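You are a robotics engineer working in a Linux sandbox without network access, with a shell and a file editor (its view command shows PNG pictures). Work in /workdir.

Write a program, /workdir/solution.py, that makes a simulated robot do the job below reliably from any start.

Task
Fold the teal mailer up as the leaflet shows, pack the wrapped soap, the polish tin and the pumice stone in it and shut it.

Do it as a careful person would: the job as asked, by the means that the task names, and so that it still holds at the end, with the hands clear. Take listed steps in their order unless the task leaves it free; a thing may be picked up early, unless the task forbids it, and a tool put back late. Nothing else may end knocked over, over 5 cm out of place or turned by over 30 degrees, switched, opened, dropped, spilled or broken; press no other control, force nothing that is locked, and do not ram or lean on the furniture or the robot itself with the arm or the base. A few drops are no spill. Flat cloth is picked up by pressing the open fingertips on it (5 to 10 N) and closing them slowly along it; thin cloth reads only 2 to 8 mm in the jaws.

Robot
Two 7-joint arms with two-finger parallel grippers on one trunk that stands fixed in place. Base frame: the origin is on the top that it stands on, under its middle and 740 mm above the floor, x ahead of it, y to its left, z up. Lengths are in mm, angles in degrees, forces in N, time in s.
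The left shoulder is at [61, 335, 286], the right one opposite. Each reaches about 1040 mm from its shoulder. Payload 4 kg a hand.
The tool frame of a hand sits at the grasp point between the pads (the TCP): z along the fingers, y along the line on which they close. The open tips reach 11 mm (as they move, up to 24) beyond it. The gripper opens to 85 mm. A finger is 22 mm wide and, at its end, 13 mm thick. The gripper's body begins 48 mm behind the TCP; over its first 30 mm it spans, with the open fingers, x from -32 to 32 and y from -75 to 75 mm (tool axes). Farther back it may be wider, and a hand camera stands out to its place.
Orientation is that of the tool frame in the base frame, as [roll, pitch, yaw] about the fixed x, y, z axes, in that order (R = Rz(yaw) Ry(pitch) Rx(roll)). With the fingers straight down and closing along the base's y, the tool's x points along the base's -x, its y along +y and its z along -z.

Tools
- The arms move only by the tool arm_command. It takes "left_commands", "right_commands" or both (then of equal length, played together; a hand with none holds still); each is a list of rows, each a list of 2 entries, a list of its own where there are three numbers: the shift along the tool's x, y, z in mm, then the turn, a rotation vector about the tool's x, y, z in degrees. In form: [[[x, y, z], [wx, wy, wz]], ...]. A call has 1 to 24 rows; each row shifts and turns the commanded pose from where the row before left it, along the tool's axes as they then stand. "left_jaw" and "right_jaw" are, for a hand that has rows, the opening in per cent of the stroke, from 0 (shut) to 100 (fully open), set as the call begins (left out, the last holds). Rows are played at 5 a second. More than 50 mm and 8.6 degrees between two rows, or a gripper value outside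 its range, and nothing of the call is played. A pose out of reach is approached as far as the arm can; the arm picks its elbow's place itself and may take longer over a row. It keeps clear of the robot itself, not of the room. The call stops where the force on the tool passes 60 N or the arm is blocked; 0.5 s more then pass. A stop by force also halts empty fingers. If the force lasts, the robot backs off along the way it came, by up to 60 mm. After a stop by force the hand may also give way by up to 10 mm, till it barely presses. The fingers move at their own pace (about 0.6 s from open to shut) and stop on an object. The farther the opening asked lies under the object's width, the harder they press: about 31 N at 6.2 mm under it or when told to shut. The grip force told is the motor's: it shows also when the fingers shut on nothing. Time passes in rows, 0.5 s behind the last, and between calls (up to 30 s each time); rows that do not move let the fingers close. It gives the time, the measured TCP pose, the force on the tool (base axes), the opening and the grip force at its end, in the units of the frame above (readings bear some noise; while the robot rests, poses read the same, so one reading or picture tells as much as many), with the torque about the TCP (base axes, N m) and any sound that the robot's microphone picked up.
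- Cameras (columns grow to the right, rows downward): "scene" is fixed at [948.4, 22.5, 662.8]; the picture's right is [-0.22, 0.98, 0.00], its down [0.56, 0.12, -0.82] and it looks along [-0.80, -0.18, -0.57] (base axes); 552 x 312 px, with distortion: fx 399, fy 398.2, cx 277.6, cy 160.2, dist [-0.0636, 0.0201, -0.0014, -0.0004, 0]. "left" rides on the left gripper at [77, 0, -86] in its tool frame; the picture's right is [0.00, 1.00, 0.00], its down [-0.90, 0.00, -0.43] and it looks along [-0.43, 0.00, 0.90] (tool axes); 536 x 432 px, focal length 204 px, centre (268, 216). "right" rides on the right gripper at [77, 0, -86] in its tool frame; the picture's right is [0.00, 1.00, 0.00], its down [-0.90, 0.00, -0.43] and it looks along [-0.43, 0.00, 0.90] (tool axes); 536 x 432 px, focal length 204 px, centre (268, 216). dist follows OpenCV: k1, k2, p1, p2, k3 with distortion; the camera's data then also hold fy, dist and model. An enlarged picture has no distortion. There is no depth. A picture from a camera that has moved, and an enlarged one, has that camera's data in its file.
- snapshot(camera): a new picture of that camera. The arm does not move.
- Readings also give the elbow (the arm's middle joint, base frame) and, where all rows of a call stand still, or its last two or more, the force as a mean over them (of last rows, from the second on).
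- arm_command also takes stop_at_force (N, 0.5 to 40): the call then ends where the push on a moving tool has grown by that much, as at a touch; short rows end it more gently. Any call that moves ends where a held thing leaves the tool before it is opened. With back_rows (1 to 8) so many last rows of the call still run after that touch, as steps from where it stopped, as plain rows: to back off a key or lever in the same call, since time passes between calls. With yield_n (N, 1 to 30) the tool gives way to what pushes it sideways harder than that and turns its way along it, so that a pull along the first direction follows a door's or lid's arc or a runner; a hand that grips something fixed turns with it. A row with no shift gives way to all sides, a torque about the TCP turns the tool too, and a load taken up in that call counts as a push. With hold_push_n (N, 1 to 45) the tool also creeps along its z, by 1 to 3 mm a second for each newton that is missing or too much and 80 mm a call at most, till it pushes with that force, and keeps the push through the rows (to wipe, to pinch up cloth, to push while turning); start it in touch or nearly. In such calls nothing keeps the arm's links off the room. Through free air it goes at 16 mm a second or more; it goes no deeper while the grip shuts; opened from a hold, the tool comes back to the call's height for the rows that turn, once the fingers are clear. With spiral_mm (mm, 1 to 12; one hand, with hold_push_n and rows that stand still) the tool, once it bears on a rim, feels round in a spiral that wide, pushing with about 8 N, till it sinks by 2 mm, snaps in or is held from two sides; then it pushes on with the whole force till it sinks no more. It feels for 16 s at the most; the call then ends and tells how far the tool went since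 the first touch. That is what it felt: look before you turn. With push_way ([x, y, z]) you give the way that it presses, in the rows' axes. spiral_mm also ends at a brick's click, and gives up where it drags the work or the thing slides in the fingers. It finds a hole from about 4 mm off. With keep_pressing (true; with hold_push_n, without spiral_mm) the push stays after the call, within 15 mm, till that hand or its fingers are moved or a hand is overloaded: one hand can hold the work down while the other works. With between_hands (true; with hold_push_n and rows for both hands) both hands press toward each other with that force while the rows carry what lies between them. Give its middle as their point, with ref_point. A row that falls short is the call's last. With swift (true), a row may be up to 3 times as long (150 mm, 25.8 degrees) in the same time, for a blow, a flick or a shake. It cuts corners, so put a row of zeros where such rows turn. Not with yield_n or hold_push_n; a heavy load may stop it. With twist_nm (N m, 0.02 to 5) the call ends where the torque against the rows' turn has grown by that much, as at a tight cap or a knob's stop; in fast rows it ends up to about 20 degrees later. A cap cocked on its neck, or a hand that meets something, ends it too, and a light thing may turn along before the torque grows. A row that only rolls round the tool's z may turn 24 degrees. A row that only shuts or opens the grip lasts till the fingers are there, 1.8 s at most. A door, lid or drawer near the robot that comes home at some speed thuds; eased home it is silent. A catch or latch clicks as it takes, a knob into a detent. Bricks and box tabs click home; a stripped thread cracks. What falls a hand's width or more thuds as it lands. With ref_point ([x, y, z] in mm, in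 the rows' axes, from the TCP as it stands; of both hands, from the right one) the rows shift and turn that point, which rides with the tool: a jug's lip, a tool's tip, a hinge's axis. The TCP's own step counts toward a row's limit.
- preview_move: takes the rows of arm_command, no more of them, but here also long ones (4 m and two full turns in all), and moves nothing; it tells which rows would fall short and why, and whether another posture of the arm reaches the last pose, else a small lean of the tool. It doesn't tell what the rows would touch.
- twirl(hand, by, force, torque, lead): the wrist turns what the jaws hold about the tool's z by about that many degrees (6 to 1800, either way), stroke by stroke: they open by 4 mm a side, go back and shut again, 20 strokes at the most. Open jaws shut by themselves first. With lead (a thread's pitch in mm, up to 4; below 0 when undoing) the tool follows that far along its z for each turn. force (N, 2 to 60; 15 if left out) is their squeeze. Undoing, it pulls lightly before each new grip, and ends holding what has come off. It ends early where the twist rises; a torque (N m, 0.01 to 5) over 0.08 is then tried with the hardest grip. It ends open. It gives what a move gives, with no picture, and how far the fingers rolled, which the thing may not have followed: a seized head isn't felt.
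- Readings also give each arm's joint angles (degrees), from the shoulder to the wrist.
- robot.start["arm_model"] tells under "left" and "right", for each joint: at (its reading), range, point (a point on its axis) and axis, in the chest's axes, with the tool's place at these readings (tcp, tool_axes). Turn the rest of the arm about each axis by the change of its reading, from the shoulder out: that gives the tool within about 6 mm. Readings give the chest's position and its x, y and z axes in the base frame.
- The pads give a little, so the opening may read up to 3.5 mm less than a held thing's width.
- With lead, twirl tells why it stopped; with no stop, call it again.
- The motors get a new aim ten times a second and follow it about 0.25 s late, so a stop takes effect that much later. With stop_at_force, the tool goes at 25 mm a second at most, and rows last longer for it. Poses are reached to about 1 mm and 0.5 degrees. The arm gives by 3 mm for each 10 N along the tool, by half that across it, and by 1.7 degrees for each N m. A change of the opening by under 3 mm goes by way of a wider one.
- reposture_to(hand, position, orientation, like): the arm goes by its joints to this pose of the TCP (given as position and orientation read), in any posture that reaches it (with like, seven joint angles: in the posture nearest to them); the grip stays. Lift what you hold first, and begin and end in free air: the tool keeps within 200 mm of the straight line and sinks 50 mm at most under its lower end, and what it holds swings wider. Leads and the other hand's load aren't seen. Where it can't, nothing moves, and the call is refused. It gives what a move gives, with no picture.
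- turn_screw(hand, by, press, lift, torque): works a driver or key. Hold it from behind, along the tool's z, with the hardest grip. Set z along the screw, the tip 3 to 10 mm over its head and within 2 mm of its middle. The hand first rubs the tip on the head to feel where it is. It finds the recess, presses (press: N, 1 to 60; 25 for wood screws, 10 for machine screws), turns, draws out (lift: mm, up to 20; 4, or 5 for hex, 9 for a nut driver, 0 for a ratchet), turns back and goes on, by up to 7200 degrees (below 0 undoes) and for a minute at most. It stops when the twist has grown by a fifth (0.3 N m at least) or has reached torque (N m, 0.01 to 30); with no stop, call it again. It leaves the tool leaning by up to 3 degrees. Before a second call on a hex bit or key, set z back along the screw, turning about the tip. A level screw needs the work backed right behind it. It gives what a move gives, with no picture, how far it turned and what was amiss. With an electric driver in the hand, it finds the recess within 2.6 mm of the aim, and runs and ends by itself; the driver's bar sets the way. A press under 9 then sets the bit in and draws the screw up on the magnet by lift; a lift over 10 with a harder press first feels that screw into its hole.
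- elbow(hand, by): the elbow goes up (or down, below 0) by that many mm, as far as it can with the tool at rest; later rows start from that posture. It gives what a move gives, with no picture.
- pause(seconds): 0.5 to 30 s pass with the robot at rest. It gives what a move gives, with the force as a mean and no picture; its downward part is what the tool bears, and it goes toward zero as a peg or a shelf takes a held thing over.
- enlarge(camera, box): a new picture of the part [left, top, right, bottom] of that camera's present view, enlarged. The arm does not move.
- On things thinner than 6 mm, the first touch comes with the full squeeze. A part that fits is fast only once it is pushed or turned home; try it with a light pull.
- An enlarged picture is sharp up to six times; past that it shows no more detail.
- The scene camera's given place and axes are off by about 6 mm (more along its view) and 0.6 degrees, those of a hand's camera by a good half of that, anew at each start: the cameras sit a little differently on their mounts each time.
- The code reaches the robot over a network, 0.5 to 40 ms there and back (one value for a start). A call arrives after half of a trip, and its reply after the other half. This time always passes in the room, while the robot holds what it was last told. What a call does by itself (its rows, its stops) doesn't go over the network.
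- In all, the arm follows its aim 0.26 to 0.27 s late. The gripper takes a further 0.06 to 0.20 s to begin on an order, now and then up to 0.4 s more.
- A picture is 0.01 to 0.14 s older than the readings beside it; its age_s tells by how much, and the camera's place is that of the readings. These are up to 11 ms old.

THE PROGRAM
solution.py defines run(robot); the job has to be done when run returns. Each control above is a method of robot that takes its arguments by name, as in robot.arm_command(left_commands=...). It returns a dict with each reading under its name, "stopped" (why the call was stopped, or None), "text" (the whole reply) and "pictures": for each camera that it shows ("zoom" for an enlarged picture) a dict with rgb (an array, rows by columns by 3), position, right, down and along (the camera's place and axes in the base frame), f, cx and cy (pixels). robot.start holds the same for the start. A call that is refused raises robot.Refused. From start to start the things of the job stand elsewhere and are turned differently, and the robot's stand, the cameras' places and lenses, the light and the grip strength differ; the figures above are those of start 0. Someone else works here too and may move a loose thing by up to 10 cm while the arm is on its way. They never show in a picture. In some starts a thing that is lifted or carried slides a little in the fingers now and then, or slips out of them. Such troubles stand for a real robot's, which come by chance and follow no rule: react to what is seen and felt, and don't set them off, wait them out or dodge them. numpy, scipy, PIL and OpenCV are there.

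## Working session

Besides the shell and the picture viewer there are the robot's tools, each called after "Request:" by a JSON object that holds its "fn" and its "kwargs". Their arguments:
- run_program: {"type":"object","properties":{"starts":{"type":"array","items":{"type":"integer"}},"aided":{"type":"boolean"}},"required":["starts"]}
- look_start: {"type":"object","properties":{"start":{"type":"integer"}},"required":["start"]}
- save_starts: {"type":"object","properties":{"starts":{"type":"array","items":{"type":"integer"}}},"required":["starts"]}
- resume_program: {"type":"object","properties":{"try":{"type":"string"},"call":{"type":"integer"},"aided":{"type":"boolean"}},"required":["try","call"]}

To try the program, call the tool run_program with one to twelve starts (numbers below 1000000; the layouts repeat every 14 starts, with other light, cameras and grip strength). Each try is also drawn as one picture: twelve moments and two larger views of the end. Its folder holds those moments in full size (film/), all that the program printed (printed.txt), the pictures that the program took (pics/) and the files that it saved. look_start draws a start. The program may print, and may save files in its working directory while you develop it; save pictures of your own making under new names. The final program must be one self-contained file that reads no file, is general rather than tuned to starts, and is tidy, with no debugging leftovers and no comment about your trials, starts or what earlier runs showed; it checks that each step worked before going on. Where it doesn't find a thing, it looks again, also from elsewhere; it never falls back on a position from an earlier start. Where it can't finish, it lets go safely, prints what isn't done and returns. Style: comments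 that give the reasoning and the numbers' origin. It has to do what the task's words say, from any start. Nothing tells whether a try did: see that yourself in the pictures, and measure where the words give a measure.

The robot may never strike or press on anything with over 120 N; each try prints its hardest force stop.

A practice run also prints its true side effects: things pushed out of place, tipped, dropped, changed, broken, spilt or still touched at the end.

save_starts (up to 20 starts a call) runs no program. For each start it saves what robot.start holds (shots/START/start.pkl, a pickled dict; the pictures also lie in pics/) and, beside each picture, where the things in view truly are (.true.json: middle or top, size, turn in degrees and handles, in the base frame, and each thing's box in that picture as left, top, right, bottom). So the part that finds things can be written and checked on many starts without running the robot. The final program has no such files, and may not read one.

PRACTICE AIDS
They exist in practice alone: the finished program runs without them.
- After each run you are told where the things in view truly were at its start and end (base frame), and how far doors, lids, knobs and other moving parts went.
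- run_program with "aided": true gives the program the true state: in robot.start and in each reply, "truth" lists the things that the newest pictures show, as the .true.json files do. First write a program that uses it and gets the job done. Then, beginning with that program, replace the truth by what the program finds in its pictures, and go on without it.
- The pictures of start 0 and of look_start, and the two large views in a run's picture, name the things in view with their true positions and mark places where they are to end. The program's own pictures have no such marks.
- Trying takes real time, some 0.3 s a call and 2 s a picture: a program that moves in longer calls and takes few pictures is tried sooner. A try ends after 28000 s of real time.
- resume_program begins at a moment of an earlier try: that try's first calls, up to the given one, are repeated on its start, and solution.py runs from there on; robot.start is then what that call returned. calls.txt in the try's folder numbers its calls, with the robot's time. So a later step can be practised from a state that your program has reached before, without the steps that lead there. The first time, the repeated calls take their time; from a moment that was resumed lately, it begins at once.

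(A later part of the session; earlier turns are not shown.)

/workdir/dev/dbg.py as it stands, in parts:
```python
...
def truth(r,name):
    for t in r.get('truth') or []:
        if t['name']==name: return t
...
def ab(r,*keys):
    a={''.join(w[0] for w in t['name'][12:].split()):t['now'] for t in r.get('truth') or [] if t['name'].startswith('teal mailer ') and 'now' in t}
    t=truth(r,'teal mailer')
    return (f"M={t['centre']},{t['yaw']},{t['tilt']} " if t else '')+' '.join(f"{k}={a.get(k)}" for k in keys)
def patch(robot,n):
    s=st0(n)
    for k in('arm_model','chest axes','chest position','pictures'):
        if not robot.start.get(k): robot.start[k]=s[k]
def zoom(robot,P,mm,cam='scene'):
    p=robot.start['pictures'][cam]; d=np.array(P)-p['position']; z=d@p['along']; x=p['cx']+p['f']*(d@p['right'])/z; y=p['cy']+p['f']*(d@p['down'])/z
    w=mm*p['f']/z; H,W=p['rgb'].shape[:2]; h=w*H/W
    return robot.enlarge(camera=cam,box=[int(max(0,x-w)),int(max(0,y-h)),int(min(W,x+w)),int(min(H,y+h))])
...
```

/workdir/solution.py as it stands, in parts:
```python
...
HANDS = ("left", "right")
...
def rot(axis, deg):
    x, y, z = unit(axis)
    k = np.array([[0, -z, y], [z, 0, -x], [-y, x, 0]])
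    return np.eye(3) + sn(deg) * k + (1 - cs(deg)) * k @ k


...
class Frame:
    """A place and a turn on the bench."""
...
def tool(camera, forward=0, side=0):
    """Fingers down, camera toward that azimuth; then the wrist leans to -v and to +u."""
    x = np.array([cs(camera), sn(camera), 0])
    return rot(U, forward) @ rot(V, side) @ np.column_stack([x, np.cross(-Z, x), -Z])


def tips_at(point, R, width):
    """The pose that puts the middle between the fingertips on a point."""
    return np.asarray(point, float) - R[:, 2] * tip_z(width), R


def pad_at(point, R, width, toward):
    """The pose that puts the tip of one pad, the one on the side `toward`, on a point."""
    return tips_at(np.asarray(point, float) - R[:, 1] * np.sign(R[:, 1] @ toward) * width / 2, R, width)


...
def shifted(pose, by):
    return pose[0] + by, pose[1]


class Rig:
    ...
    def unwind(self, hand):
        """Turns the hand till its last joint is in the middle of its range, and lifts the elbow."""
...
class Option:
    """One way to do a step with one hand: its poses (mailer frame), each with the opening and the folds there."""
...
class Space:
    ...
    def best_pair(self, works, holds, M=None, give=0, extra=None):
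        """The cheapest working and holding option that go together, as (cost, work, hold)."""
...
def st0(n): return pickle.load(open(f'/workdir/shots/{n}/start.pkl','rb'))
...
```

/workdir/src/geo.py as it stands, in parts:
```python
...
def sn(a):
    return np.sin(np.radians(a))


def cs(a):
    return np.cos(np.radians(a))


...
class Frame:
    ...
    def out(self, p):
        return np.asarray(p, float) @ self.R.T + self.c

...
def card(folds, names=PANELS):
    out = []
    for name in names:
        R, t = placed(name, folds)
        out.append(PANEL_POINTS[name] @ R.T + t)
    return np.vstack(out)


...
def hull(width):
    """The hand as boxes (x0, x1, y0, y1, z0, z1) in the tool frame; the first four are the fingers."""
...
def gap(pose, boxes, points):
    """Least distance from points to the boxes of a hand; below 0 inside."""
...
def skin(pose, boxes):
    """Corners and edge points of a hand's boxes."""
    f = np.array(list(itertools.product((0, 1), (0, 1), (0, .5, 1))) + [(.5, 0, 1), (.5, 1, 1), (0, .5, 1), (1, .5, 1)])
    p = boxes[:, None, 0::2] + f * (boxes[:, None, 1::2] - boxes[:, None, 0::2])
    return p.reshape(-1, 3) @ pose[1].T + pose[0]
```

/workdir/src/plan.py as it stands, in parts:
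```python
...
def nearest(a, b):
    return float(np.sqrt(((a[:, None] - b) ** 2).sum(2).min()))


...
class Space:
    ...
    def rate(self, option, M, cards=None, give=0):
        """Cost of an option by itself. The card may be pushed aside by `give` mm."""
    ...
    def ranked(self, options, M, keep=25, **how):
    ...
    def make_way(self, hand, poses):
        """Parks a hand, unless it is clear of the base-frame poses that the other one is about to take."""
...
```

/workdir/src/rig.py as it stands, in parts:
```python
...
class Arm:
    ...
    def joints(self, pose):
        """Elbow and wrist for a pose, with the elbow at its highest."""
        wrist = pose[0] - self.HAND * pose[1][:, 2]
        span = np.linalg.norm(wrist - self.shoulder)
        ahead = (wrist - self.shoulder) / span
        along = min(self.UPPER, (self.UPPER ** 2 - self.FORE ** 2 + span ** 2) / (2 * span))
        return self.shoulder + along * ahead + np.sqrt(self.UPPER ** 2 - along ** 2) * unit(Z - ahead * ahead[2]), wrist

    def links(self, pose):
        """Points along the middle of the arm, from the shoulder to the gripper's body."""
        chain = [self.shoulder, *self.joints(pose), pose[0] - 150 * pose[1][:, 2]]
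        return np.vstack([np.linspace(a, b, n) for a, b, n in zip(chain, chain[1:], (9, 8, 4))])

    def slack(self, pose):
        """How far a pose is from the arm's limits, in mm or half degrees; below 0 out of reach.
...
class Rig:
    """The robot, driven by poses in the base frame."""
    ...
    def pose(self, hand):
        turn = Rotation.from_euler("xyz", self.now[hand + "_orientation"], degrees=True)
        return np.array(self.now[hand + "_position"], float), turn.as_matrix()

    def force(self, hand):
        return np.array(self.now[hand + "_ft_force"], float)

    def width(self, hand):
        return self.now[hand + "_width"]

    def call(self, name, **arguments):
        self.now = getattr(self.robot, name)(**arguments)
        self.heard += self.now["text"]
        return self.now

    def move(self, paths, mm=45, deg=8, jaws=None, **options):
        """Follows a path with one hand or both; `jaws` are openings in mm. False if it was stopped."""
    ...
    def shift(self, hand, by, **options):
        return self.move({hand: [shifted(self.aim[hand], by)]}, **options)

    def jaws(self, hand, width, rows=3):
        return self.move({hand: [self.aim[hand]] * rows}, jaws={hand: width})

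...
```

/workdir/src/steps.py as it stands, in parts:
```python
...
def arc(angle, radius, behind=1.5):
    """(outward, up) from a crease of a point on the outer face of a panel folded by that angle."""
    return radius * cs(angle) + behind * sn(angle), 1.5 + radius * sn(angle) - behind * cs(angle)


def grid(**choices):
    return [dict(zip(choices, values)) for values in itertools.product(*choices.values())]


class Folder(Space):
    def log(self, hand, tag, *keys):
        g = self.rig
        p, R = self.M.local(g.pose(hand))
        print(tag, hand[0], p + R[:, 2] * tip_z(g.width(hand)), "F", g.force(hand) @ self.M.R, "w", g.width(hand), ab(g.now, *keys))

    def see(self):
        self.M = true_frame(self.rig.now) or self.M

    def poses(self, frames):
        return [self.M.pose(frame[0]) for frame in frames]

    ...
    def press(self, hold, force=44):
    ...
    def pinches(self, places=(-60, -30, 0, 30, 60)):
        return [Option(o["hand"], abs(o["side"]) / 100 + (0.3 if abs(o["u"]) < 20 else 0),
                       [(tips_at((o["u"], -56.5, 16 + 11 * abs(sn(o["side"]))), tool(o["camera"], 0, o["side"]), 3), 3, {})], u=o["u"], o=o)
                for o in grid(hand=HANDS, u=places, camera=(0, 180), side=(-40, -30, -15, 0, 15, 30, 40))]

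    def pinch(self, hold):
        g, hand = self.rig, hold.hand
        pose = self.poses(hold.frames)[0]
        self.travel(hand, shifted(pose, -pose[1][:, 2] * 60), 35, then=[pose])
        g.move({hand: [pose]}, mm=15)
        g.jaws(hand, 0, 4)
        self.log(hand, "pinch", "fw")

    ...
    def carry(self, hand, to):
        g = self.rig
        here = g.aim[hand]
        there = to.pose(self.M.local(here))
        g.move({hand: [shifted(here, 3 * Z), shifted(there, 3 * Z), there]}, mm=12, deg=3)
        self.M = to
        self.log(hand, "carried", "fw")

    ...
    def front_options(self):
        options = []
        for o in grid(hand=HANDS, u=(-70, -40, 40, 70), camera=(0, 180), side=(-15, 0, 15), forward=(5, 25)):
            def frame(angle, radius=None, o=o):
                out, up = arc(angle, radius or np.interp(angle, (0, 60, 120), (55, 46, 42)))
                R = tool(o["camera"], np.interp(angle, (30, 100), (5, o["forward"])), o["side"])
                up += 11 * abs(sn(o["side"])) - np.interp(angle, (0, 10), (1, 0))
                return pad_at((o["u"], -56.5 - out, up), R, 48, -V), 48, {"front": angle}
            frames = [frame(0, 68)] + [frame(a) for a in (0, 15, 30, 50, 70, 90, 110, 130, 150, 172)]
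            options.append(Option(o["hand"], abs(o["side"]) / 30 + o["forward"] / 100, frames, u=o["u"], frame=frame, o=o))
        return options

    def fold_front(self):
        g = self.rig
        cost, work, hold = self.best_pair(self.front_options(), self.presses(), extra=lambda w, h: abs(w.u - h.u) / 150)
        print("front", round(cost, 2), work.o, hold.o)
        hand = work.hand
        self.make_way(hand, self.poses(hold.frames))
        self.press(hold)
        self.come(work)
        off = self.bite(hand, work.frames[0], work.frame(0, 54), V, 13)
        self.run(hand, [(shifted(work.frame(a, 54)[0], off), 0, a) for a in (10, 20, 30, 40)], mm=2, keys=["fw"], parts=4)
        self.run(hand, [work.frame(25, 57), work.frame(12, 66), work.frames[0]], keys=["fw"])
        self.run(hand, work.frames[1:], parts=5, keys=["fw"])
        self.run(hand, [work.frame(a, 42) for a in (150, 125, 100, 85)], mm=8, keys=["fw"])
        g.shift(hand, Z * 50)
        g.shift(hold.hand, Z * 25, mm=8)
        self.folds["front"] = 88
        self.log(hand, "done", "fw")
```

Request:
{"fn": "run_program", "kwargs": {"starts": [3], "aided": true}}

```text
start 3: the program ran to its end; ended at 68 s after 33 calls; force stops 0; side effects: none; picture: runs/027_start3/film.png
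truly, at the start (base frame, mm): teal mailer middle [266.0, -64.0, 2.0], turned 79.0 degrees; wrapped soap middle [292.0, 239.0, 9.0], turned -12.0 degrees; teal mailer inside top [263.0, -63.0, 3.0], turned 79.0 degrees; polish tin middle [206.0, 323.0, 9.0], turned -16.0 degrees; pumice stone middle [157.0, 201.0, 9.0], turned 19.0 degrees; teal mailer right front ear middle [375.0, 42.0, 2.0], turned to -0.0 degrees (shut 90.0, open 0.0); teal mailer front wall middle [352.0, -81.0, 2.0], turned to -0.0 degrees (shut 90.0, open 0.0); teal mailer right outer wall middle [292.0, 67.0, 2.0], turned to 0.0 degrees (shut 90.0, open 0.0); teal mailer right wall top middle [299.0, 100.0, 2.0], turned to 0.0 degrees (shut 90.0, open 0.0); teal mailer right inner wall middle [306.0, 133.0, 2.0], turned to 0.0 degrees (shut 90.0, open 0.0); teal mailer right back ear middle [207.0, 75.0, 2.0], turned to 0.0 degrees (shut 90.0, open 0.0); teal mailer back wall middle [181.0, -47.0, 2.0], turned to -0.0 degrees (shut 90.0, open 0.0); teal mailer left front ear middle [326.0, -203.0, 2.0], turned to -0.0 degrees (shut 90.0, open 0.0); terminal cap middle [295.0, 395.0, 13.0], turned 90.0 degrees; teal mailer left outer wall middle [240.0, -196.0, 2.0], turned to -0.0 degrees (shut 90.0, open 0.0); terminal cap middle [295.0, 450.0, 13.0], turned 90.0 degrees
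truly, at the end (base frame, mm): teal mailer middle [266.0, -64.0, 2.0], turned 79.0 degrees; wrapped soap middle [292.0, 239.0, 9.0], turned -12.0 degrees; teal mailer inside top [262.0, -64.0, 3.0], turned 79.0 degrees; polish tin middle [206.0, 323.0, 9.0], turned -16.0 degrees; pumice stone middle [157.0, 201.0, 9.0], turned 19.0 degrees; teal mailer back wall middle [181.0, -47.0, 2.0], turned to 0.0 degrees (shut 90.0, open 0.0); teal mailer front wall middle [328.0, -77.0, 31.0], turned to 76.9 degrees (shut 90.0, open 0.0); teal mailer left front ear middle [307.0, -200.0, 29.0], turned to -9.9 degrees (shut 90.0, open 0.0); teal mailer right outer wall middle [293.0, 67.0, 2.0], turned to 0.0 degrees (shut 90.0, open 0.0); teal mailer right back ear middle [207.0, 75.0, 2.0], turned to 0.0 degrees (shut 90.0, open 0.0); teal mailer right front ear middle [357.0, 44.0, 29.0], turned to -9.9 degrees (shut 90.0, open 0.0); teal mailer right wall top middle [300.0, 100.0, 2.0], turned to -0.0 degrees (shut 90.0, open 0.0); teal mailer left outer wall middle [239.0, -196.0, 2.0], turned to 0.0 degrees (shut 90.0, open 0.0); teal mailer lid middle [97.0, -30.0, 2.0], turned to -0.0 degrees (shut 90.0, open 0.0); teal mailer left wall top middle [233.0, -229.0, 2.0], turned to -0.0 degrees (shut 90.0, open 0.0); teal mailer left back ear middle [157.0, -170.0, 2.0], turned to 0.0 degrees (shut 90.0, open 0.0)
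truly, parts that move: teal mailer right front ear turns from 90 (shut) to 0 (open) degrees: -0 at the start, -24 to -0 on the way, -9.9 at the end; teal mailer front wall turns from 90 (shut) to 0 (open) degrees: -0 at the start, -0 to 146 on the way, 76.9 at the end; teal mailer right outer wall turns from 90 (shut) to 0 (open) degrees: 0 at the start, 0 to 0 on the way, 0 at the end; teal mailer right wall top turns from 90 (shut) to 0 (open) degrees: 0 at the start, 0 to 0 on the way, -0 at the end; teal mailer right inner wall turns from 90 (shut) to 0 (open) degrees: 0 at the start, 0 to 0 on the way, -0 at the end; teal mailer right back ear turns from 90 (shut) to 0 (open) degrees: 0 at the start, 0 to 0 on the way, 0 at the end; teal mailer back wall turns from 90 (shut) to 0 (open) degrees: -0 at the start, -0 to -0 on the way, 0 at the end; teal mailer left front ear turns from 90 (shut) to 0 (open) degrees: -0 at the start, -24 to -0 on the way, -9.9 at the end
front 1.35 {'hand': 'right', 'u': -70, 'camera': 180, 'side': 0, 'forward': 25} {'hand': 'left', 'u': 20, 'v': 22, 'camera': -90, 'forward': 0, 'side': 30}
press l [19.4 22.6  3.9] F [ 6.1  6.5 42.4] w 0.0 M=[266.0, -64.0, 2.0],79.0,0 
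bite -2.0 7.6 r [-69.6 -92.8   1.9] F [-1.2 -5.2 -0.7] w 49.1 M=[267.0, -64.0, 2.0],79.0,0 
bite 1.0 4.1 r [-69.7 -92.3   2.3] F [-2.2 -8.8  0.4] w 50.2 M=[266.0, -64.0, 2.0],79.0,0 
bite 3.0 0.8 r [-69.7 -91.5   2.5] F [ -0.6 -12.    0. ] w 50.7 M=[266.0, -64.0, 2.0],79.0,0 
10 r [-69.9 -90.8  11.9] F [ -1.6 -10.5  -1.4] w 50.7 M=[266.0, -64.0, 2.0],79.0,0 fw=10.2
20 r [-70.1 -88.4  21.4] F [-1.4 -9.2 -2.5] w 49.8 M=[266.0, -64.0, 2.0],79.0,0 fw=19.5
30 r [-69.5 -84.1  31.6] F [-0.8 -7.5 -1.3] w 49.8 M=[266.0, -64.0, 2.0],79.0,0 fw=28.0
40 r [-69.5 -78.3  41. ] F [ 0.5 -8.5  1.9] w 49.8 M=[266.0, -64.0, 2.0],79.0,0 fw=36.7
{'front': 0} r [ -68.7 -102.2    3.3] F [-0.7 -1.6  2.1] w 48.4 M=[266.0, -64.0, 2.0],79.0,0 fw=7.8
{'front': 15} r [-69.  -86.9  17.2] F [ 0.9 -2.3  0. ] w 48.9 M=[266.0, -64.0, 2.0],79.0,0 fw=24.1
{'front': 50} r [-68.9 -69.   42.6] F [ 3.  -4.5 -0.1] w 49.3 M=[266.0, -65.0, 2.0],79.0,0 fw=51.3
{'front': 90} r [-69.4 -39.4  56.4] F [ 1.9 -4.5  1.9] w 49.3 M=[266.0, -65.0, 2.0],79.0,0 fw=83.5
{'front': 130} r [-69.5 -11.8  48. ] F [ 0.8 -2.4  4.6] w 48.8 M=[266.0, -65.0, 2.0],79.0,0 fw=122.1
{'front': 172} r [-69.3  -5.9  26.8] F [ -4.1 -16.7  12.1] w 53.6 M=[266.0, -65.0, 2.0],79.0,0 fw=146.0
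{'front': 85} r [-69.1 -39.1  52.6] F [ 0.4 -0.2  0.9] w 48.3 M=[266.0, -65.0, 2.0],78.0,0 fw=83.8
done r [-71.1 -39.7 101.1] F [-0.3 -0.5  0. ] w 48.3 M=[266.0, -64.0, 2.0],79.0,0 fw=76.9
```

```bash
cd /workdir && cat runs/027_start3/calls.txt | tr '\n' ';'; cat > dev/t10.py <<'E'
def run(robot):
    patch(robot,3); g=Rig(robot); f=Folder(g); f.see(); h='right'
    w=[o for o in f.front_options() if o.o==dict(hand='right',u=-70,camera=180,side=0,forward=25)][0]
    g.aim[h]=f.M.pose(w.frame(130)[0])
    def go(a,r=42,mm=4):
        g.move({h:f.poses([w.frame(a,r)]*3)},mm=mm)
        F=g.force(h)@f.M.R; t=truth(g.now,'teal mailer front wall')['now']
        print(a,'N %.1f T %.1f'%(F@[0,-cs(t),sn(t)],-F@[0,sn(t),cs(t)]),g.width(h),g.force('left'),ab(g.now,'fw','lfe','low'))
    for a in (135,140,145,150,155,160): go(a,46)
    zoom(robot,f.M.out((0,-30,20)),150)
    g.call('pause',seconds=10); go(160,46)
    for a in (140,120,100,80,70): go(a,46,8)
    for i in range(3):
        for a in (100,130,160,130,100,70): g.move({h:f.poses([w.frame(a,46)])},mm=12)
        go(70,46)
E
./mk dev/t10.py
```

```text
1 5.4 s arm_command;2 6.2 s elbow;3 10.8 s arm_command;4 11.6 s elbow;5 23.0 s preview_move;6 24.1 s arm_command;7 24.9 s arm_command;8 24.9 s preview_move;9 27.9 s arm_command;10 29.6 s arm_command;11 30.3 s arm_command;12 31.1 s arm_command;13 31.8 s arm_command;14 31.9 s preview_move;15 36.2 s arm_command;16 37.0 s arm_command;17 38.5 s arm_command;18 40.1 s arm_command;19 41.2 s arm_command;20 42.3 s arm_command;21 44.1 s arm_command;22 45.6 s arm_command;23 47.2 s arm_command;24 48.7 s arm_command;25 52.0 s arm_command;26 54.2 s arm_command;27 56.5 s arm_command;28 58.7 s arm_command;29 60.8 s arm_command;30 63.1 s arm_command;31 65.9 s arm_command;32 66.8 s arm_command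;33 68.2 s arm_command;built
```

Request:
{"fn": "resume_program", "kwargs": {"try": "runs/027_start3", "call": 29, "aided": true}}

```text
start 3: the program ran to its end; ended at 108 s after 35 calls; force stops 0; side effects: set box is still touched; picture: runs/028_start3/film.png
truly, at the start (base frame, mm): teal mailer middle [266.0, -64.0, 2.0], turned 79.0 degrees; wrapped soap middle [292.0, 239.0, 9.0], turned -12.0 degrees; teal mailer inside top [263.0, -63.0, 3.0], turned 79.0 degrees; polish tin middle [206.0, 323.0, 9.0], turned -16.0 degrees; pumice stone middle [157.0, 201.0, 9.0], turned 19.0 degrees; teal mailer right front ear middle [375.0, 42.0, 2.0], turned to -0.0 degrees (shut 90.0, open 0.0); teal mailer front wall middle [352.0, -81.0, 2.0], turned to -0.0 degrees (shut 90.0, open 0.0); teal mailer right outer wall middle [292.0, 67.0, 2.0], turned to 0.0 degrees (shut 90.0, open 0.0); teal mailer right wall top middle [299.0, 100.0, 2.0], turned to 0.0 degrees (shut 90.0, open 0.0); teal mailer right inner wall middle [306.0, 133.0, 2.0], turned to 0.0 degrees (shut 90.0, open 0.0); teal mailer right back ear middle [207.0, 75.0, 2.0], turned to 0.0 degrees (shut 90.0, open 0.0); teal mailer back wall middle [181.0, -47.0, 2.0], turned to -0.0 degrees (shut 90.0, open 0.0); teal mailer left front ear middle [326.0, -203.0, 2.0], turned to -0.0 degrees (shut 90.0, open 0.0); terminal cap middle [295.0, 395.0, 13.0], turned 90.0 degrees; teal mailer left outer wall middle [240.0, -196.0, 2.0], turned to -0.0 degrees (shut 90.0, open 0.0); terminal cap middle [295.0, 450.0, 13.0], turned 90.0 degrees
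truly, at the end (base frame, mm): teal mailer middle [266.0, -65.0, 2.0], turned 78.0 degrees; wrapped soap middle [292.0, 239.0, 9.0], turned -12.0 degrees; teal mailer inside top [262.0, -64.0, 3.0], turned 78.0 degrees; polish tin middle [206.0, 323.0, 9.0], turned -16.0 degrees; pumice stone middle [157.0, 201.0, 9.0], turned 19.0 degrees; teal mailer left front ear middle [303.0, -199.0, 30.0], turned to -13.0 degrees (shut 90.0, open 0.0); teal mailer back wall middle [181.0, -47.0, 2.0], turned to 0.0 degrees (shut 90.0, open 0.0); teal mailer front wall middle [323.0, -76.0, 32.0], turned to 87.7 degrees (shut 90.0, open 0.0); teal mailer right outer wall middle [293.0, 66.0, 2.0], turned to 0.1 degrees (shut 90.0, open 0.0); teal mailer left outer wall middle [239.0, -196.0, 2.0], turned to 0.0 degrees (shut 90.0, open 0.0); teal mailer right back ear middle [207.0, 75.0, 2.0], turned to 0.1 degrees (shut 90.0, open 0.0); teal mailer right front ear middle [353.0, 44.0, 30.0], turned to -13.0 degrees (shut 90.0, open 0.0); teal mailer left wall top middle [232.0, -229.0, 2.0], turned to -0.0 degrees (shut 90.0, open 0.0); teal mailer right wall top middle [300.0, 100.0, 2.0], turned to -0.0 degrees (shut 90.0, open 0.0); teal mailer lid middle [97.0, -30.0, 2.0], turned to -0.0 degrees (shut 90.0, open 0.0); teal mailer left inner wall middle [226.0, -262.0, 2.0], turned to -0.0 degrees (shut 90.0, open 0.0)
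truly, parts that move: teal mailer right front ear turns from 90 (shut) to 0 (open) degrees: -0 at the start, -27.9 to -0 on the way, -13 at the end; teal mailer front wall turns from 90 (shut) to 0 (open) degrees: -0 at the start, -0 to 146.9 on the way, 87.7 at the end; teal mailer right outer wall turns from 90 (shut) to 0 (open) degrees: 0 at the start, 0 to 0.1 on the way, 0.1 at the end; teal mailer right wall top turns from 90 (shut) to 0 (open) degrees: 0 at the start, 0 to 0 on the way, -0 at the end; teal mailer right inner wall turns from 90 (shut) to 0 (open) degrees: 0 at the start, 0 to 0 on the way, -0 at the end; teal mailer right back ear turns from 90 (shut) to 0 (open) degrees: 0 at the start, 0 to 0.1 on the way, 0.1 at the end; teal mailer back wall turns from 90 (shut) to 0 (open) degrees: -0 at the start, -0 to -0 on the way, 0 at the end; teal mailer left front ear turns from 90 (shut) to 0 (open) degrees: -0 at the start, -27.9 to -0 on the way, -13 at the end
135 N -2.3 T 4.3 49.2 [-4.7  6.2 44.5] M=[266.0, -65.0, 2.0],79.0,0 fw=127.5 lfe=-0.0 low=0.0
140 N -1.1 T 4.2 49.2 [-4.3  6.9 46.5] M=[266.0, -65.0, 2.0],79.0,0 fw=134.1 lfe=-0.0 low=0.0
145 N 2.2 T 8.7 48.4 [-5.4  6.5 45.5] M=[266.0, -65.0, 2.0],79.0,0 fw=137.5 lfe=-5.2 low=0.0
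150 N 1.0 T 8.4 49.6 [-4.6  5.6 45.5] M=[266.0, -65.0, 2.0],79.0,0 fw=140.4 lfe=-11.1 low=0.0
155 N -0.4 T 11.4 50.1 [-4.7  6.9 44.8] M=[266.0, -65.0, 2.0],79.0,0 fw=142.8 lfe=-16.9 low=0.0
160 N -1.3 T 13.1 50.9 [-5.3  6.1 45. ] M=[266.0, -65.0, 2.0],79.0,0 fw=145.7 lfe=-24.5 low=0.0
160 N -0.3 T 11.4 50.3 [-4.5  6.4 44.9] M=[266.0, -65.0, 2.0],78.0,0 fw=146.9 lfe=-27.9 low=0.0
140 N -0.9 T 2.4 48.6 [-4.7  6.1 44.8] M=[266.0, -65.0, 2.0],78.0,0 fw=135.1 lfe=-13.4 low=0.0
120 N 0.4 T 0.3 48.3 [-4.4  6.5 44.7] M=[266.0, -65.0, 2.0],78.0,0 fw=115.2 lfe=-13.4 low=0.0
100 N -0.0 T 0.3 48.3 [-4.1  6.2 44.6] M=[266.0, -65.0, 2.0],78.0,0 fw=97.0 lfe=-13.4 low=0.0
80 N -0.3 T 0.4 48.3 [-4.3  5.5 45. ] M=[266.0, -65.0, 2.0],78.0,0 fw=87.7 lfe=-13.4 low=0.0
70 N 0.6 T 0.3 48.3 [-4.4  5.8 44.2] M=[266.0, -65.0, 2.0],78.0,0 fw=87.7 lfe=-13.4 low=0.0
70 N 0.5 T 0.8 48.4 [-5.8  6.1 45.5] M=[266.0, -65.0, 2.0],78.0,0 fw=87.7 lfe=-13.0 low=0.0
70 N 0.1 T 0.2 48.5 [-4.   5.7 44.2] M=[266.0, -65.0, 2.0],78.0,0 fw=87.7 lfe=-13.0 low=0.0
70 N -0.6 T 0.0 48.3 [-5.   5.4 44.6] M=[266.0, -65.0, 2.0],78.0,0 fw=87.7 lfe=-13.0 low=0.0
```

```bash
cd /workdir && cat > dev/t10.py <<'E'
def run(robot):
    patch(robot,3); g=Rig(robot); f=Folder(g); f.see(); h='right'
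    w=[o for o in f.front_options() if o.o==dict(hand='right',u=-70,camera=180,side=0,forward=25)][0]
    g.aim[h]=f.M.pose(w.frame(90)[0]); cur=[90]
    def rd(tag):
        F=g.force(h)@f.M.R; t=truth(g.now,'teal mailer front wall')['now']
        print(tag,'t=%.0f fw=%.1f N %.1f T %.2f'%(g.now['time'],t,F@[0,-cs(t),sn(t)],-F@[0,sn(t),cs(t)]))
    def go(a,r=46,mm=10,p=0):
        g.move({h:f.poses([w.frame(x,r) for x in np.linspace(cur[0],a,4)[1:]])},mm=mm); cur[0]=a
        if p: g.call('pause',seconds=p)
        rd(a)
    go(105,p=1); go(25); g.call('pause',seconds=5); rd('rest')
    for a in (55,70,85,95,105): go(a,p=1)
    for s in (10,30): 
        g.call('pause',seconds=s); rd('held'); go(25); go(105,p=1)
    for i in range(3): g.call('pause',seconds=30); rd('held')
    for a in (95,85,70,25): go(a,p=1)
    g.call('pause',seconds=30); rd('rest')
E
./mk dev/t10.py
```

```text
built
```

Request:
{"fn": "resume_program", "kwargs": {"try": "runs/027_start3", "call": 28, "aided": true}}

```text
start 3: the program ran to its end; ended at 268 s after 34 calls; force stops 0; side effects: set box is still touched; picture: runs/029_start3/film.png
truly, at the start (base frame, mm): teal mailer middle [266.0, -64.0, 2.0], turned 79.0 degrees; wrapped soap middle [292.0, 239.0, 9.0], turned -12.0 degrees; teal mailer inside top [263.0, -63.0, 3.0], turned 79.0 degrees; polish tin middle [206.0, 323.0, 9.0], turned -16.0 degrees; pumice stone middle [157.0, 201.0, 9.0], turned 19.0 degrees; teal mailer right front ear middle [375.0, 42.0, 2.0], turned to -0.0 degrees (shut 90.0, open 0.0); teal mailer front wall middle [352.0, -81.0, 2.0], turned to -0.0 degrees (shut 90.0, open 0.0); teal mailer right outer wall middle [292.0, 67.0, 2.0], turned to 0.0 degrees (shut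 90.0, open 0.0); teal mailer right wall top middle [299.0, 100.0, 2.0], turned to 0.0 degrees (shut 90.0, open 0.0); teal mailer right inner wall middle [306.0, 133.0, 2.0], turned to 0.0 degrees (shut 90.0, open 0.0); teal mailer right back ear middle [207.0, 75.0, 2.0], turned to 0.0 degrees (shut 90.0, open 0.0); teal mailer back wall middle [181.0, -47.0, 2.0], turned to -0.0 degrees (shut 90.0, open 0.0); teal mailer left front ear middle [326.0, -203.0, 2.0], turned to -0.0 degrees (shut 90.0, open 0.0); terminal cap middle [295.0, 395.0, 13.0], turned 90.0 degrees; teal mailer left outer wall middle [240.0, -196.0, 2.0], turned to -0.0 degrees (shut 90.0, open 0.0); terminal cap middle [295.0, 450.0, 13.0], turned 90.0 degrees
truly, at the end (base frame, mm): teal mailer middle [266.0, -65.0, 2.0], turned 78.0 degrees; wrapped soap middle [292.0, 239.0, 9.0], turned -12.0 degrees; teal mailer inside top [262.0, -64.0, 3.0], turned 78.0 degrees; polish tin middle [206.0, 323.0, 9.0], turned -16.0 degrees; pumice stone middle [157.0, 201.0, 9.0], turned 19.0 degrees; teal mailer left front ear middle [311.0, -202.0, 26.0], turned to -0.0 degrees (shut 90.0, open 0.0); teal mailer front wall middle [337.0, -80.0, 27.0], turned to 58.7 degrees (shut 90.0, open 0.0); teal mailer back wall middle [181.0, -47.0, 2.0], turned to 0.0 degrees (shut 90.0, open 0.0); teal mailer right outer wall middle [293.0, 66.0, 2.0], turned to 0.1 degrees (shut 90.0, open 0.0); teal mailer left outer wall middle [239.0, -196.0, 2.0], turned to 0.0 degrees (shut 90.0, open 0.0); teal mailer right back ear middle [208.0, 75.0, 2.0], turned to 0.1 degrees (shut 90.0, open 0.0); teal mailer right front ear middle [362.0, 43.0, 26.0], turned to 0.0 degrees (shut 90.0, open 0.0); teal mailer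 left wall top middle [232.0, -230.0, 2.0], turned to -0.0 degrees (shut 90.0, open 0.0); teal mailer right wall top middle [300.0, 99.0, 2.0], turned to -0.0 degrees (shut 90.0, open 0.0); teal mailer lid middle [97.0, -30.0, 2.0], turned to -0.0 degrees (shut 90.0, open 0.0); teal mailer left inner wall middle [225.0, -262.0, 2.0], turned to -0.0 degrees (shut 90.0, open 0.0)
truly, parts that move: teal mailer right front ear turns from 90 (shut) to 0 (open) degrees: -0 at the start, -0 to -0 on the way, 0 at the end; teal mailer front wall turns from 90 (shut) to 0 (open) degrees: -0 at the start, -0 to 100.7 on the way, 58.7 at the end; teal mailer right outer wall turns from 90 (shut) to 0 (open) degrees: 0 at the start, 0 to 0.1 on the way, 0.1 at the end; teal mailer right wall top turns from 90 (shut) to 0 (open) degrees: 0 at the start, 0 to 0 on the way, -0 at the end; teal mailer right inner wall turns from 90 (shut) to 0 (open) degrees: 0 at the start, 0 to 0 on the way, -0 at the end; teal mailer right back ear turns from 90 (shut) to 0 (open) degrees: 0 at the start, 0 to 0.1 on the way, 0.1 at the end; teal mailer back wall turns from 90 (shut) to 0 (open) degrees: -0 at the start, -0 to -0 on the way, 0 at the end; teal mailer left front ear turns from 90 (shut) to 0 (open) degrees: -0 at the start, -0 to -0 on the way, -0 at the end
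105 t=62 fw=99.4 N -1.6 T 3.69
25 t=64 fw=51.8 N 0.4 T -0.74
rest t=69 fw=51.8 N -0.4 T -0.21
55 t=72 fw=60.3 N 0.3 T 0.46
70 t=74 fw=68.8 N -0.4 T 2.24
85 t=77 fw=81.2 N 0.0 T 1.56
95 t=80 fw=90.8 N 1.2 T 3.18
105 t=82 fw=99.2 N -0.5 T 2.98
held t=93 fw=99.4 N 0.9 T 2.81
25 t=95 fw=57.8 N 0.1 T -0.47
105 t=98 fw=100.6 N 0.7 T 2.72
held t=129 fw=100.6 N 1.6 T 2.52
25 t=131 fw=58.6 N 1.2 T 0.74
105 t=134 fw=100.6 N 0.7 T 3.74
held t=165 fw=100.7 N 2.4 T 3.56
held t=195 fw=100.7 N 1.4 T 2.72
held t=226 fw=100.7 N 0.9 T 2.49
95 t=228 fw=91.6 N -1.2 T 1.60
85 t=231 fw=82.3 N -0.5 T 1.71
70 t=234 fw=69.4 N 1.0 T 1.16
25 t=237 fw=58.7 N -0.6 T -0.55
rest t=268 fw=58.7 N 0.3 T 0.91
```

```bash
cd /workdir
python3 - <<'E'
s=open('src/steps.py').read()
a=s.index('        self.run(hand, [(shifted(work.frame(a, 54)')
s=s[:a]+'''        self.run(hand, [(shifted(work.frame(a, 54)[0], off), 0, a) for a in (10, 20, 30, 38)], mm=2.2, keys=["fw"])
        self.run(hand, [work.frame(30, 62), work.frame(6, 64)], mm=8, keys=["fw"])
        self.run(hand, [work.frame(8)] + work.frames[2:], mm=5, parts=2, keys=["fw"])
        g.call("pause", seconds=9)
        self.log(hand, "held", "fw")
        self.run(hand, [work.frame(a) for a in (130, 100, 80)], mm=12, keys=["fw"])
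        g.move({hand: [shifted(g.aim[hand], Z * 50)], hold.hand: [shifted(g.aim[hold.hand], Z * 30)]}, mm=15)
        self.folds["front"] = 86
        self.log(hand, "done", "fw")

    # ---- back wall
    def lifts(self):
        options = []
        for hold in self.pinches():
            for lean in (0.5, 0.7):
                p, R = hold.frames[0][0]
                hinge = np.array([p[0], -56.5, 1.5])
                frames = [((hinge + 113 * (V - cs(a) * V + sn(a) * Z) + rot(U, -lean * a) @ (p - hinge), rot(U, -lean * a) @ R), 3, {})
                          for a in (0, 15, 30, 45, 60)]
                options.append(Option(hold.hand, hold.cost + 0.7 - lean, frames, u=hold.u, o=(hold.o, lean)))
        return options

    def back_presses(self):
        return [Option(o["hand"], (abs(o["side"]) + abs(o["forward"])) / 100,
                       [(tips_at((o["u"], 88, 3), tool(o["camera"], o["forward"], o["side"]), 0), 0, {})], u=o["u"], o=o)
                for o in grid(hand=HANDS, u=(-80, -50, 50, 80), camera=(-90, -45, -135, 0, 180, 45, 135, 90),
                              forward=(-15, 0, 15), side=(-40, -20, 0, 20, 40))]

    def crush_options(self):
        options = []
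        for o in grid(hand=HANDS, s=(1, -1), camera=(0, 180), side=(0, 15, 30), forward=(0, 15)):
            R = tool(o["camera"], 0, o["s"] * o["side"])

            def hook(angle, radius, o=o):
                out, up = arc(angle, radius)
                Q = tool(o["camera"], o["forward"] * np.interp(angle, (40, 80), (1, 0)), o["s"] * o["side"])
                return pad_at((o["s"] * 116, 56.5 + out, up), Q, 70, V), 70, {"back": angle + 6}

            def grip(angle, o=o, R=R):
                return (tips_at((o["s"] * 116, 56.5 + 61 * cs(angle), 61 * sn(angle) + 62), R, 3), 3,
                        {"back": angle, "lid": 90 - angle})
            frames = [hook(17, 172)] + [hook(a, r) for a, r in ((19, 150), (35, 140), (55, 132), (80, 126))]
            options.append(Option(o["hand"], (o["side"] + o["forward"]) / 100, frames + [grip(90), grip(115)], s=o["s"], grip=grip, o=o))
        return options
'''
s=s.replace('(55, 46, 42)','(55, 46, 45)').replace('130, 150, 172)]','130, 145, 160)]')
open('src/steps.py','w').write(s)
E
cat > dev/t9.py <<'E'
def run(robot):
    g=Rig(robot); f=Folder(g); f.see()
    for h in HANDS: g.unwind(h)
    f.fold_front(); f.see()
E
cat > dev/off.py <<'E'
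# offline planner harness
import sys,time
exec(open('/workdir/solution.py').read())
class Fake:
    def __init__(s,n): s.start=st0(n)
def make(n):
    g=Rig(Fake(n)); f=Folder(g); return g,f
E
./mk dev/t9.py; cat > /tmp/a.py <<'E'
exec(open('/workdir/dev/off.py').read())
g,f=make(3); f.folds={'front':86}
for T in (Frame(310,-120,95),Frame(335,-60,90),Frame(335,-120,90),Frame(320,-160,90),Frame(320,-100,110),Frame(335,0,90)):
    t=time.time(); f.folds={'front':86}
    c,w,h=f.best_pair(f.lifts(),f.back_presses(),T); print(T.c,T.yaw,round(c,2),w and w.o,h and h.o)
    c,w,h=f.best_pair(f.crush_options(),f.pinches(),T,give=10); print('    ',round(c,2),w and w.o,h and h.o,round(time.time()-t,1))
E
python3 /tmp/a.py
```

```text
built
[ 310. -120.    0.] 95 inf None None
     inf None None 0.8
[335. -60.   0.] 90 inf None None
     inf None None 2.1
[ 335. -120.    0.] 90 inf None None
     inf None None 1.8
[ 320. -160.    0.] 90 inf None None
     inf None None 1.5
[ 320. -100.    0.] 110 inf None None
     inf None None 1.6
[335.   0.   0.] 90 inf None None
     inf None None 1.9
```

```bash
cd /workdir && cat > /tmp/a.py <<'E'
exec(open('/workdir/dev/off.py').read())
g,f=make(3); f.folds={'front':86}
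for T in (Frame(310,-120,95),Frame(335,-60,90)):
    print(T.c)
    for name,opts in (('lift',f.lifts()),('press',f.back_presses()),('crush',f.crush_options()),('pinch',f.pinches())):
        for h in HANDS:
            r=f.ranked([o for o in opts if o.hand==h],T,keep=500,give=10)
            print(name,h,len(r),[(round(c,2),list((o.o if isinstance(o.o,dict) else o.o[0]).values())[1:]) for c,o in r[:4]])
o=f.crush_options()[2]; print(o.o)
for pose,w,folds in o.frames:
    P=T.pose(pose); print(P[0],round(g.arms[o.hand].slack(P)),round(gap(P,hull(w),f.robot_points)),round(np.hypot(*g.arms[o.hand].links(P)[:,:2].T).min()),round(gap(pose,hull(w)[4:],card({**f.folds,**folds}))))
E
python3 /tmp/a.py
```

```text
[ 310. -120.    0.]
lift left 33 [(0.47, [-60, 180, 0]), (0.47, [-30, 180, 0]), (0.47, [30, 180, 0]), (0.47, [60, 180, 0])]
lift right 19 [(0.47, [60, 0, 0]), (0.62, [-30, 0, 15]), (0.62, [30, 0, 15]), (0.62, [60, 0, 15])]
press left 304 [(0.0, [-80, -90, 0, 0]), (0.0, [-80, -45, 0, 0]), (0.0, [-80, -135, 0, 0]), (0.0, [-80, 180, 0, 0])]
press right 225 [(0.0, [50, -90, 0, 0]), (0.0, [50, -45, 0, 0]), (0.0, [50, -135, 0, 0]), (0.0, [50, 0, 0, 0])]
crush left 0 []
crush right 0 []
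pinch left 57 [(0.27, [-60, 180, 0]), (0.27, [-30, 180, 0]), (0.27, [30, 180, 0]), (0.27, [60, 180, 0])]
pinch right 64 [(0.27, [-60, 0, 0]), (0.27, [-30, 0, 0]), (0.27, [30, 0, 0]), (0.27, [60, 0, 0])]
[335. -60.   0.]
lift left 48 [(0.42, [-30, 180, 15]), (0.42, [30, 180, 15]), (np.float64(0.46), [-60, 180, 15]), (0.47, [-60, 180, 0])]
lift right 34 [(np.float64(0.34), [30, 0, 0]), (0.42, [-60, 0, 15]), (0.42, [-30, 0, 15]), (0.47, [-30, 0, 0])]
press left 322 [(0.0, [-80, -90, 0, 0]), (0.0, [-80, -45, 0, 0]), (0.0, [-80, -135, 0, 0]), (0.0, [-80, 180, 0, 0])]
press right 268 [(0.0, [-50, -90, 0, 0]), (0.0, [-50, -45, 0, 0]), (0.0, [-50, -135, 0, 0]), (0.0, [-50, 0, 0, 0])]
crush left 11 [(0.31, [-1, 180, 15, 15]), (0.59, [-1, 180, 0, 0]), (0.74, [-1, 180, 0, 15]), (0.74, [1, 180, 0, 0])]
crush right 9 [(np.float64(0.26), [1, 0, 15, 0]), (0.3, [1, 0, 15, 15]), (0.45, [1, 0, 30, 15]), (np.float64(0.63), [1, 0, 30, 0])]
pinch left 62 [(0.27, [60, 0, 0]), (0.27, [-60, 180, 0]), (0.27, [-30, 180, 0]), (0.27, [30, 180, 0])]
pinch right 64 [(0.27, [-60, 0, 0]), (0.27, [-30, 0, 0]), (0.27, [30, 0, 0]), (0.27, [60, 0, 0])]
{'hand': 'left', 's': 1, 'camera': 0, 'side': 15, 'forward': 0}
[148.6  60.2  65.9] -34 29 179 32
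[171.2  60.2  64.4] -25 36 198 25
[198.   60.2  96.1] 1 70 221 22
[236.6  60.2 124.3] 35 50 256 17
[290.1  60.2 140.8] 52 50 293 15
[278.5  62.2 146.3] 50 50 290 12
[304.3  62.2 140.6] 54 50 298 12
```

```bash
cd /workdir && cat > /tmp/a.py <<'E'
exec(open('/workdir/dev/off.py').read())
g,f=make(3); f.folds={'front':86}
T=Frame(345,-60,90)
def dbg(w,h):
    print(w.o,h.o,f.rate(w,T,give=10),f.rate(h,T))
    H=T.pose(h.frames[0][0])
    for pose,wd,folds in w.frames:
        P=T.pose(pose); a,b=g.arms[w.hand].links(P),g.arms[h.hand].links(H)
        print(P[0],'slack',round(g.arms[w.hand].slack(P)),round(g.arms[h.hand].slack(H)),'links',round(min(nearest(a[:-3], b), nearest(a, b[:-3]))),'hands',round(min(gap(P, hull(wd), skin(H, hull(3))), gap(H, hull(3), skin(P, hull(wd))))),'elbow',g.arms[w.hand].joints(P)[0],g.arms[h.hand].joints(H)[0])
w=[o for o in f.crush_options() if o.o==dict(hand='left',s=1,camera=180,side=0,forward=0)][0]
h=[o for o in f.pinches() if o.o==dict(hand='right',u=-60,camera=180,side=-15)][0]
dbg(w,h)
w=[o for o in f.lifts() if o.o==(dict(hand='right',u=-60,camera=0,side=0),.5)][0]
h=[o for o in f.back_presses() if o.o==dict(hand='left',u=80,camera=180,forward=0,side=0)][0]
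dbg(w,h)
E
python3 /tmp/a.py
```

```text
{'hand': 'left', 's': 1, 'camera': 180, 'side': 0, 'forward': 0} {'hand': 'right', 'u': -60, 'camera': 180, 'side': -15} 0.7384714640055728 inf
[158.6  56.   66.4] slack 47 82 links 349 hands 50 elbow [119.4 164.7 668.4] [ 286.6 -248.1  630.8]
[181.2  56.   65. ] slack 54 82 links 336 hands 50 elbow [133.3 164.3 665.8] [ 286.6 -248.1  630.8]
[208.   56.   96.6] slack 76 82 links 318 hands 50 elbow [132.8 195.1 677.9] [ 286.6 -248.1  630.8]
[246.6  56.  124.8] slack 105 82 links 300 hands 50 elbow [138.3 214.9 683.1] [ 286.6 -248.1  630.8]
[300.1  56.  141.4] slack 124 82 links 281 hands 50 elbow [157.9 218.1 679.6] [ 286.6 -248.1  630.8]
[288.5  56.  147.1] slack 125 82 links 286 hands 50 elbow [148.9 223.3 683.2] [ 286.6 -248.1  630.8]
[314.3  56.  141.4] slack 122 82 links 277 hands 50 elbow [165.7 216.  677. ] [ 286.6 -248.1  630.8]
({'hand': 'right', 'u': -60, 'camera': 0, 'side': 0}, 0.5) {'hand': 'left', 'u': 80, 'camera': 180, 'forward': 0, 'side': 0} 0.8260704901152052 0.0
[ 401.5 -120.    40.1] slack 107 113 links 202 hands 53 elbow [ 272.2 -199.6  624.9] [192.3 121.7 626.9]
[ 392.6 -120.    69. ] slack 113 113 links 174 hands 30 elbow [ 229.2 -208.4  651.4] [192.3 121.7 626.9]
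[ 376.4 -120.    95.3] slack 77 113 links 150 hands 11 elbow [ 185.5 -218.4  671.6] [192.3 121.7 626.9]
[ 353.6 -120.   117.1] slack 40 113 links 141 hands 5 elbow [ 145.7 -227.2  684.8] [192.3 121.7 626.9]
[ 325.7 -120.   132.8] slack 6 113 links 147 hands -3 elbow [ 113.7 -228.   690.5] [192.3 121.7 626.9]
```

```bash
cd /workdir && python3 - <<'E'
s=open('src/steps.py').read()
s=s.replace('''16 + 11 * abs(sn(o["side"]))), tool(o["camera"], 0, o["side"]), 3), 3, {})]''','''20 + 11 * abs(sn(o["side"]))), tool(o["camera"], 0, o["side"]), 3), 3, {"front": 90})]''')
s=s.replace('for lean in (0.5, 0.7):','for lean in (0.25,):').replace('rot(U, -lean * a) @ R), 3, {})','rot(U, -lean * a) @ R), 3, {"front": 90})')
open('src/steps.py','w').write(s)
E
cat > dev/t9.py <<'E'
def run(robot):
    g=Rig(robot); f=Folder(g); f.see()
    for h in HANDS: g.unwind(h)
    f.fold_front(); f.see()
    T=Frame(345,-64,90)
    c,lift,hold=f.best_pair(f.lifts(),f.back_presses(),T); print(round(c,2),lift.o,hold.o)
    A,B=lift.hand,hold.hand
    f.make_way(B,f.poses(lift.frames[:1])+[T.pose(lift.frames[0][0])])
    f.pinch(lift); f.carry(A,T); f.see()
    f.press(hold,30)
    f.run(A,lift.frames[1:],mm=8,parts=4,keys=['fw','bw','l']); g.call('pause',seconds=5); f.log(B,'B')
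    f.run(A,lift.frames[-2::-1],mm=10,parts=2,keys=['fw','bw','l'])
    g.shift(B,Z*15,mm=5); g.shift(B,Z*50,mm=10);  f.log(B,'B','fw','bw','l')
    g.jaws(A,40); f.log(A,'A','fw','bw','l'); zoom(robot,f.M.out((0,50,20)),300)
E
./mk dev/t9.py;  cat > /tmp/a.py <<'E'
exec(open('/workdir/dev/off.py').read())
g,f=make(3); f.folds={'front':86}
for T in (Frame(345,-64,90),Frame(335,-120,90),Frame(320,-160,90),Frame(320,-100,110),Frame(335,0,90)):
    t=time.time(); f.folds={'front':86}
    c,w,h=f.best_pair(f.lifts(),f.back_presses(),T); print(T.c,T.yaw,round(c,2),w and w.o,h and h.o)
    c,w,h=f.best_pair(f.crush_options(),f.pinches(),T,give=10); print('    ',round(c,2),w and w.o,h and h.o,round(time.time()-t,1))
E
python3 /tmp/a.py
```

```text
built
[345. -64.   0.] 90 0.91 ({'hand': 'right', 'u': -60, 'camera': 0, 'side': 0}, 0.25) {'hand': 'left', 'u': 50, 'camera': 90, 'forward': -15, 'side': 0}
     1.14 {'hand': 'left', 's': 1, 'camera': 0, 'side': 15, 'forward': 15} {'hand': 'right', 'u': -60, 'camera': 0, 'side': 0} 3.2
[ 335. -120.    0.] 90 0.86 ({'hand': 'right', 'u': -60, 'camera': 180, 'side': 0}, 0.25) {'hand': 'left', 'u': 80, 'camera': -90, 'forward': 0, 'side': 0}
     1.32 {'hand': 'left', 's': 1, 'camera': 0, 'side': 15, 'forward': 15} {'hand': 'right', 'u': -60, 'camera': 0, 'side': 0} 3.0
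[ 320. -160.    0.] 90 1.04 ({'hand': 'right', 'u': -30, 'camera': 180, 'side': 0}, 0.25) {'hand': 'left', 'u': 80, 'camera': 45, 'forward': -15, 'side': 0}
     1.5 {'hand': 'left', 's': 1, 'camera': 180, 'side': 0, 'forward': 15} {'hand': 'right', 'u': -60, 'camera': 0, 'side': 0} 3.1
[ 320. -100.    0.] 110 0.86 ({'hand': 'right', 'u': -60, 'camera': 180, 'side': 0}, 0.25) {'hand': 'left', 'u': 80, 'camera': -90, 'forward': 0, 'side': 0}
     1.34 {'hand': 'left', 's': 1, 'camera': 180, 'side': 0, 'forward': 0} {'hand': 'right', 'u': -60, 'camera': 0, 'side': 0} 3.0
[335.   0.   0.] 90 0.92 ({'hand': 'left', 'u': 60, 'camera': 180, 'side': 0}, 0.25) {'hand': 'right', 'u': -50, 'camera': 90, 'forward': -15, 'side': 0}
     1.23 {'hand': 'left', 's': 1, 'camera': 0, 'side': 0, 'forward': 15} {'hand': 'right', 'u': -60, 'camera': 0, 'side': 0} 3.2
```

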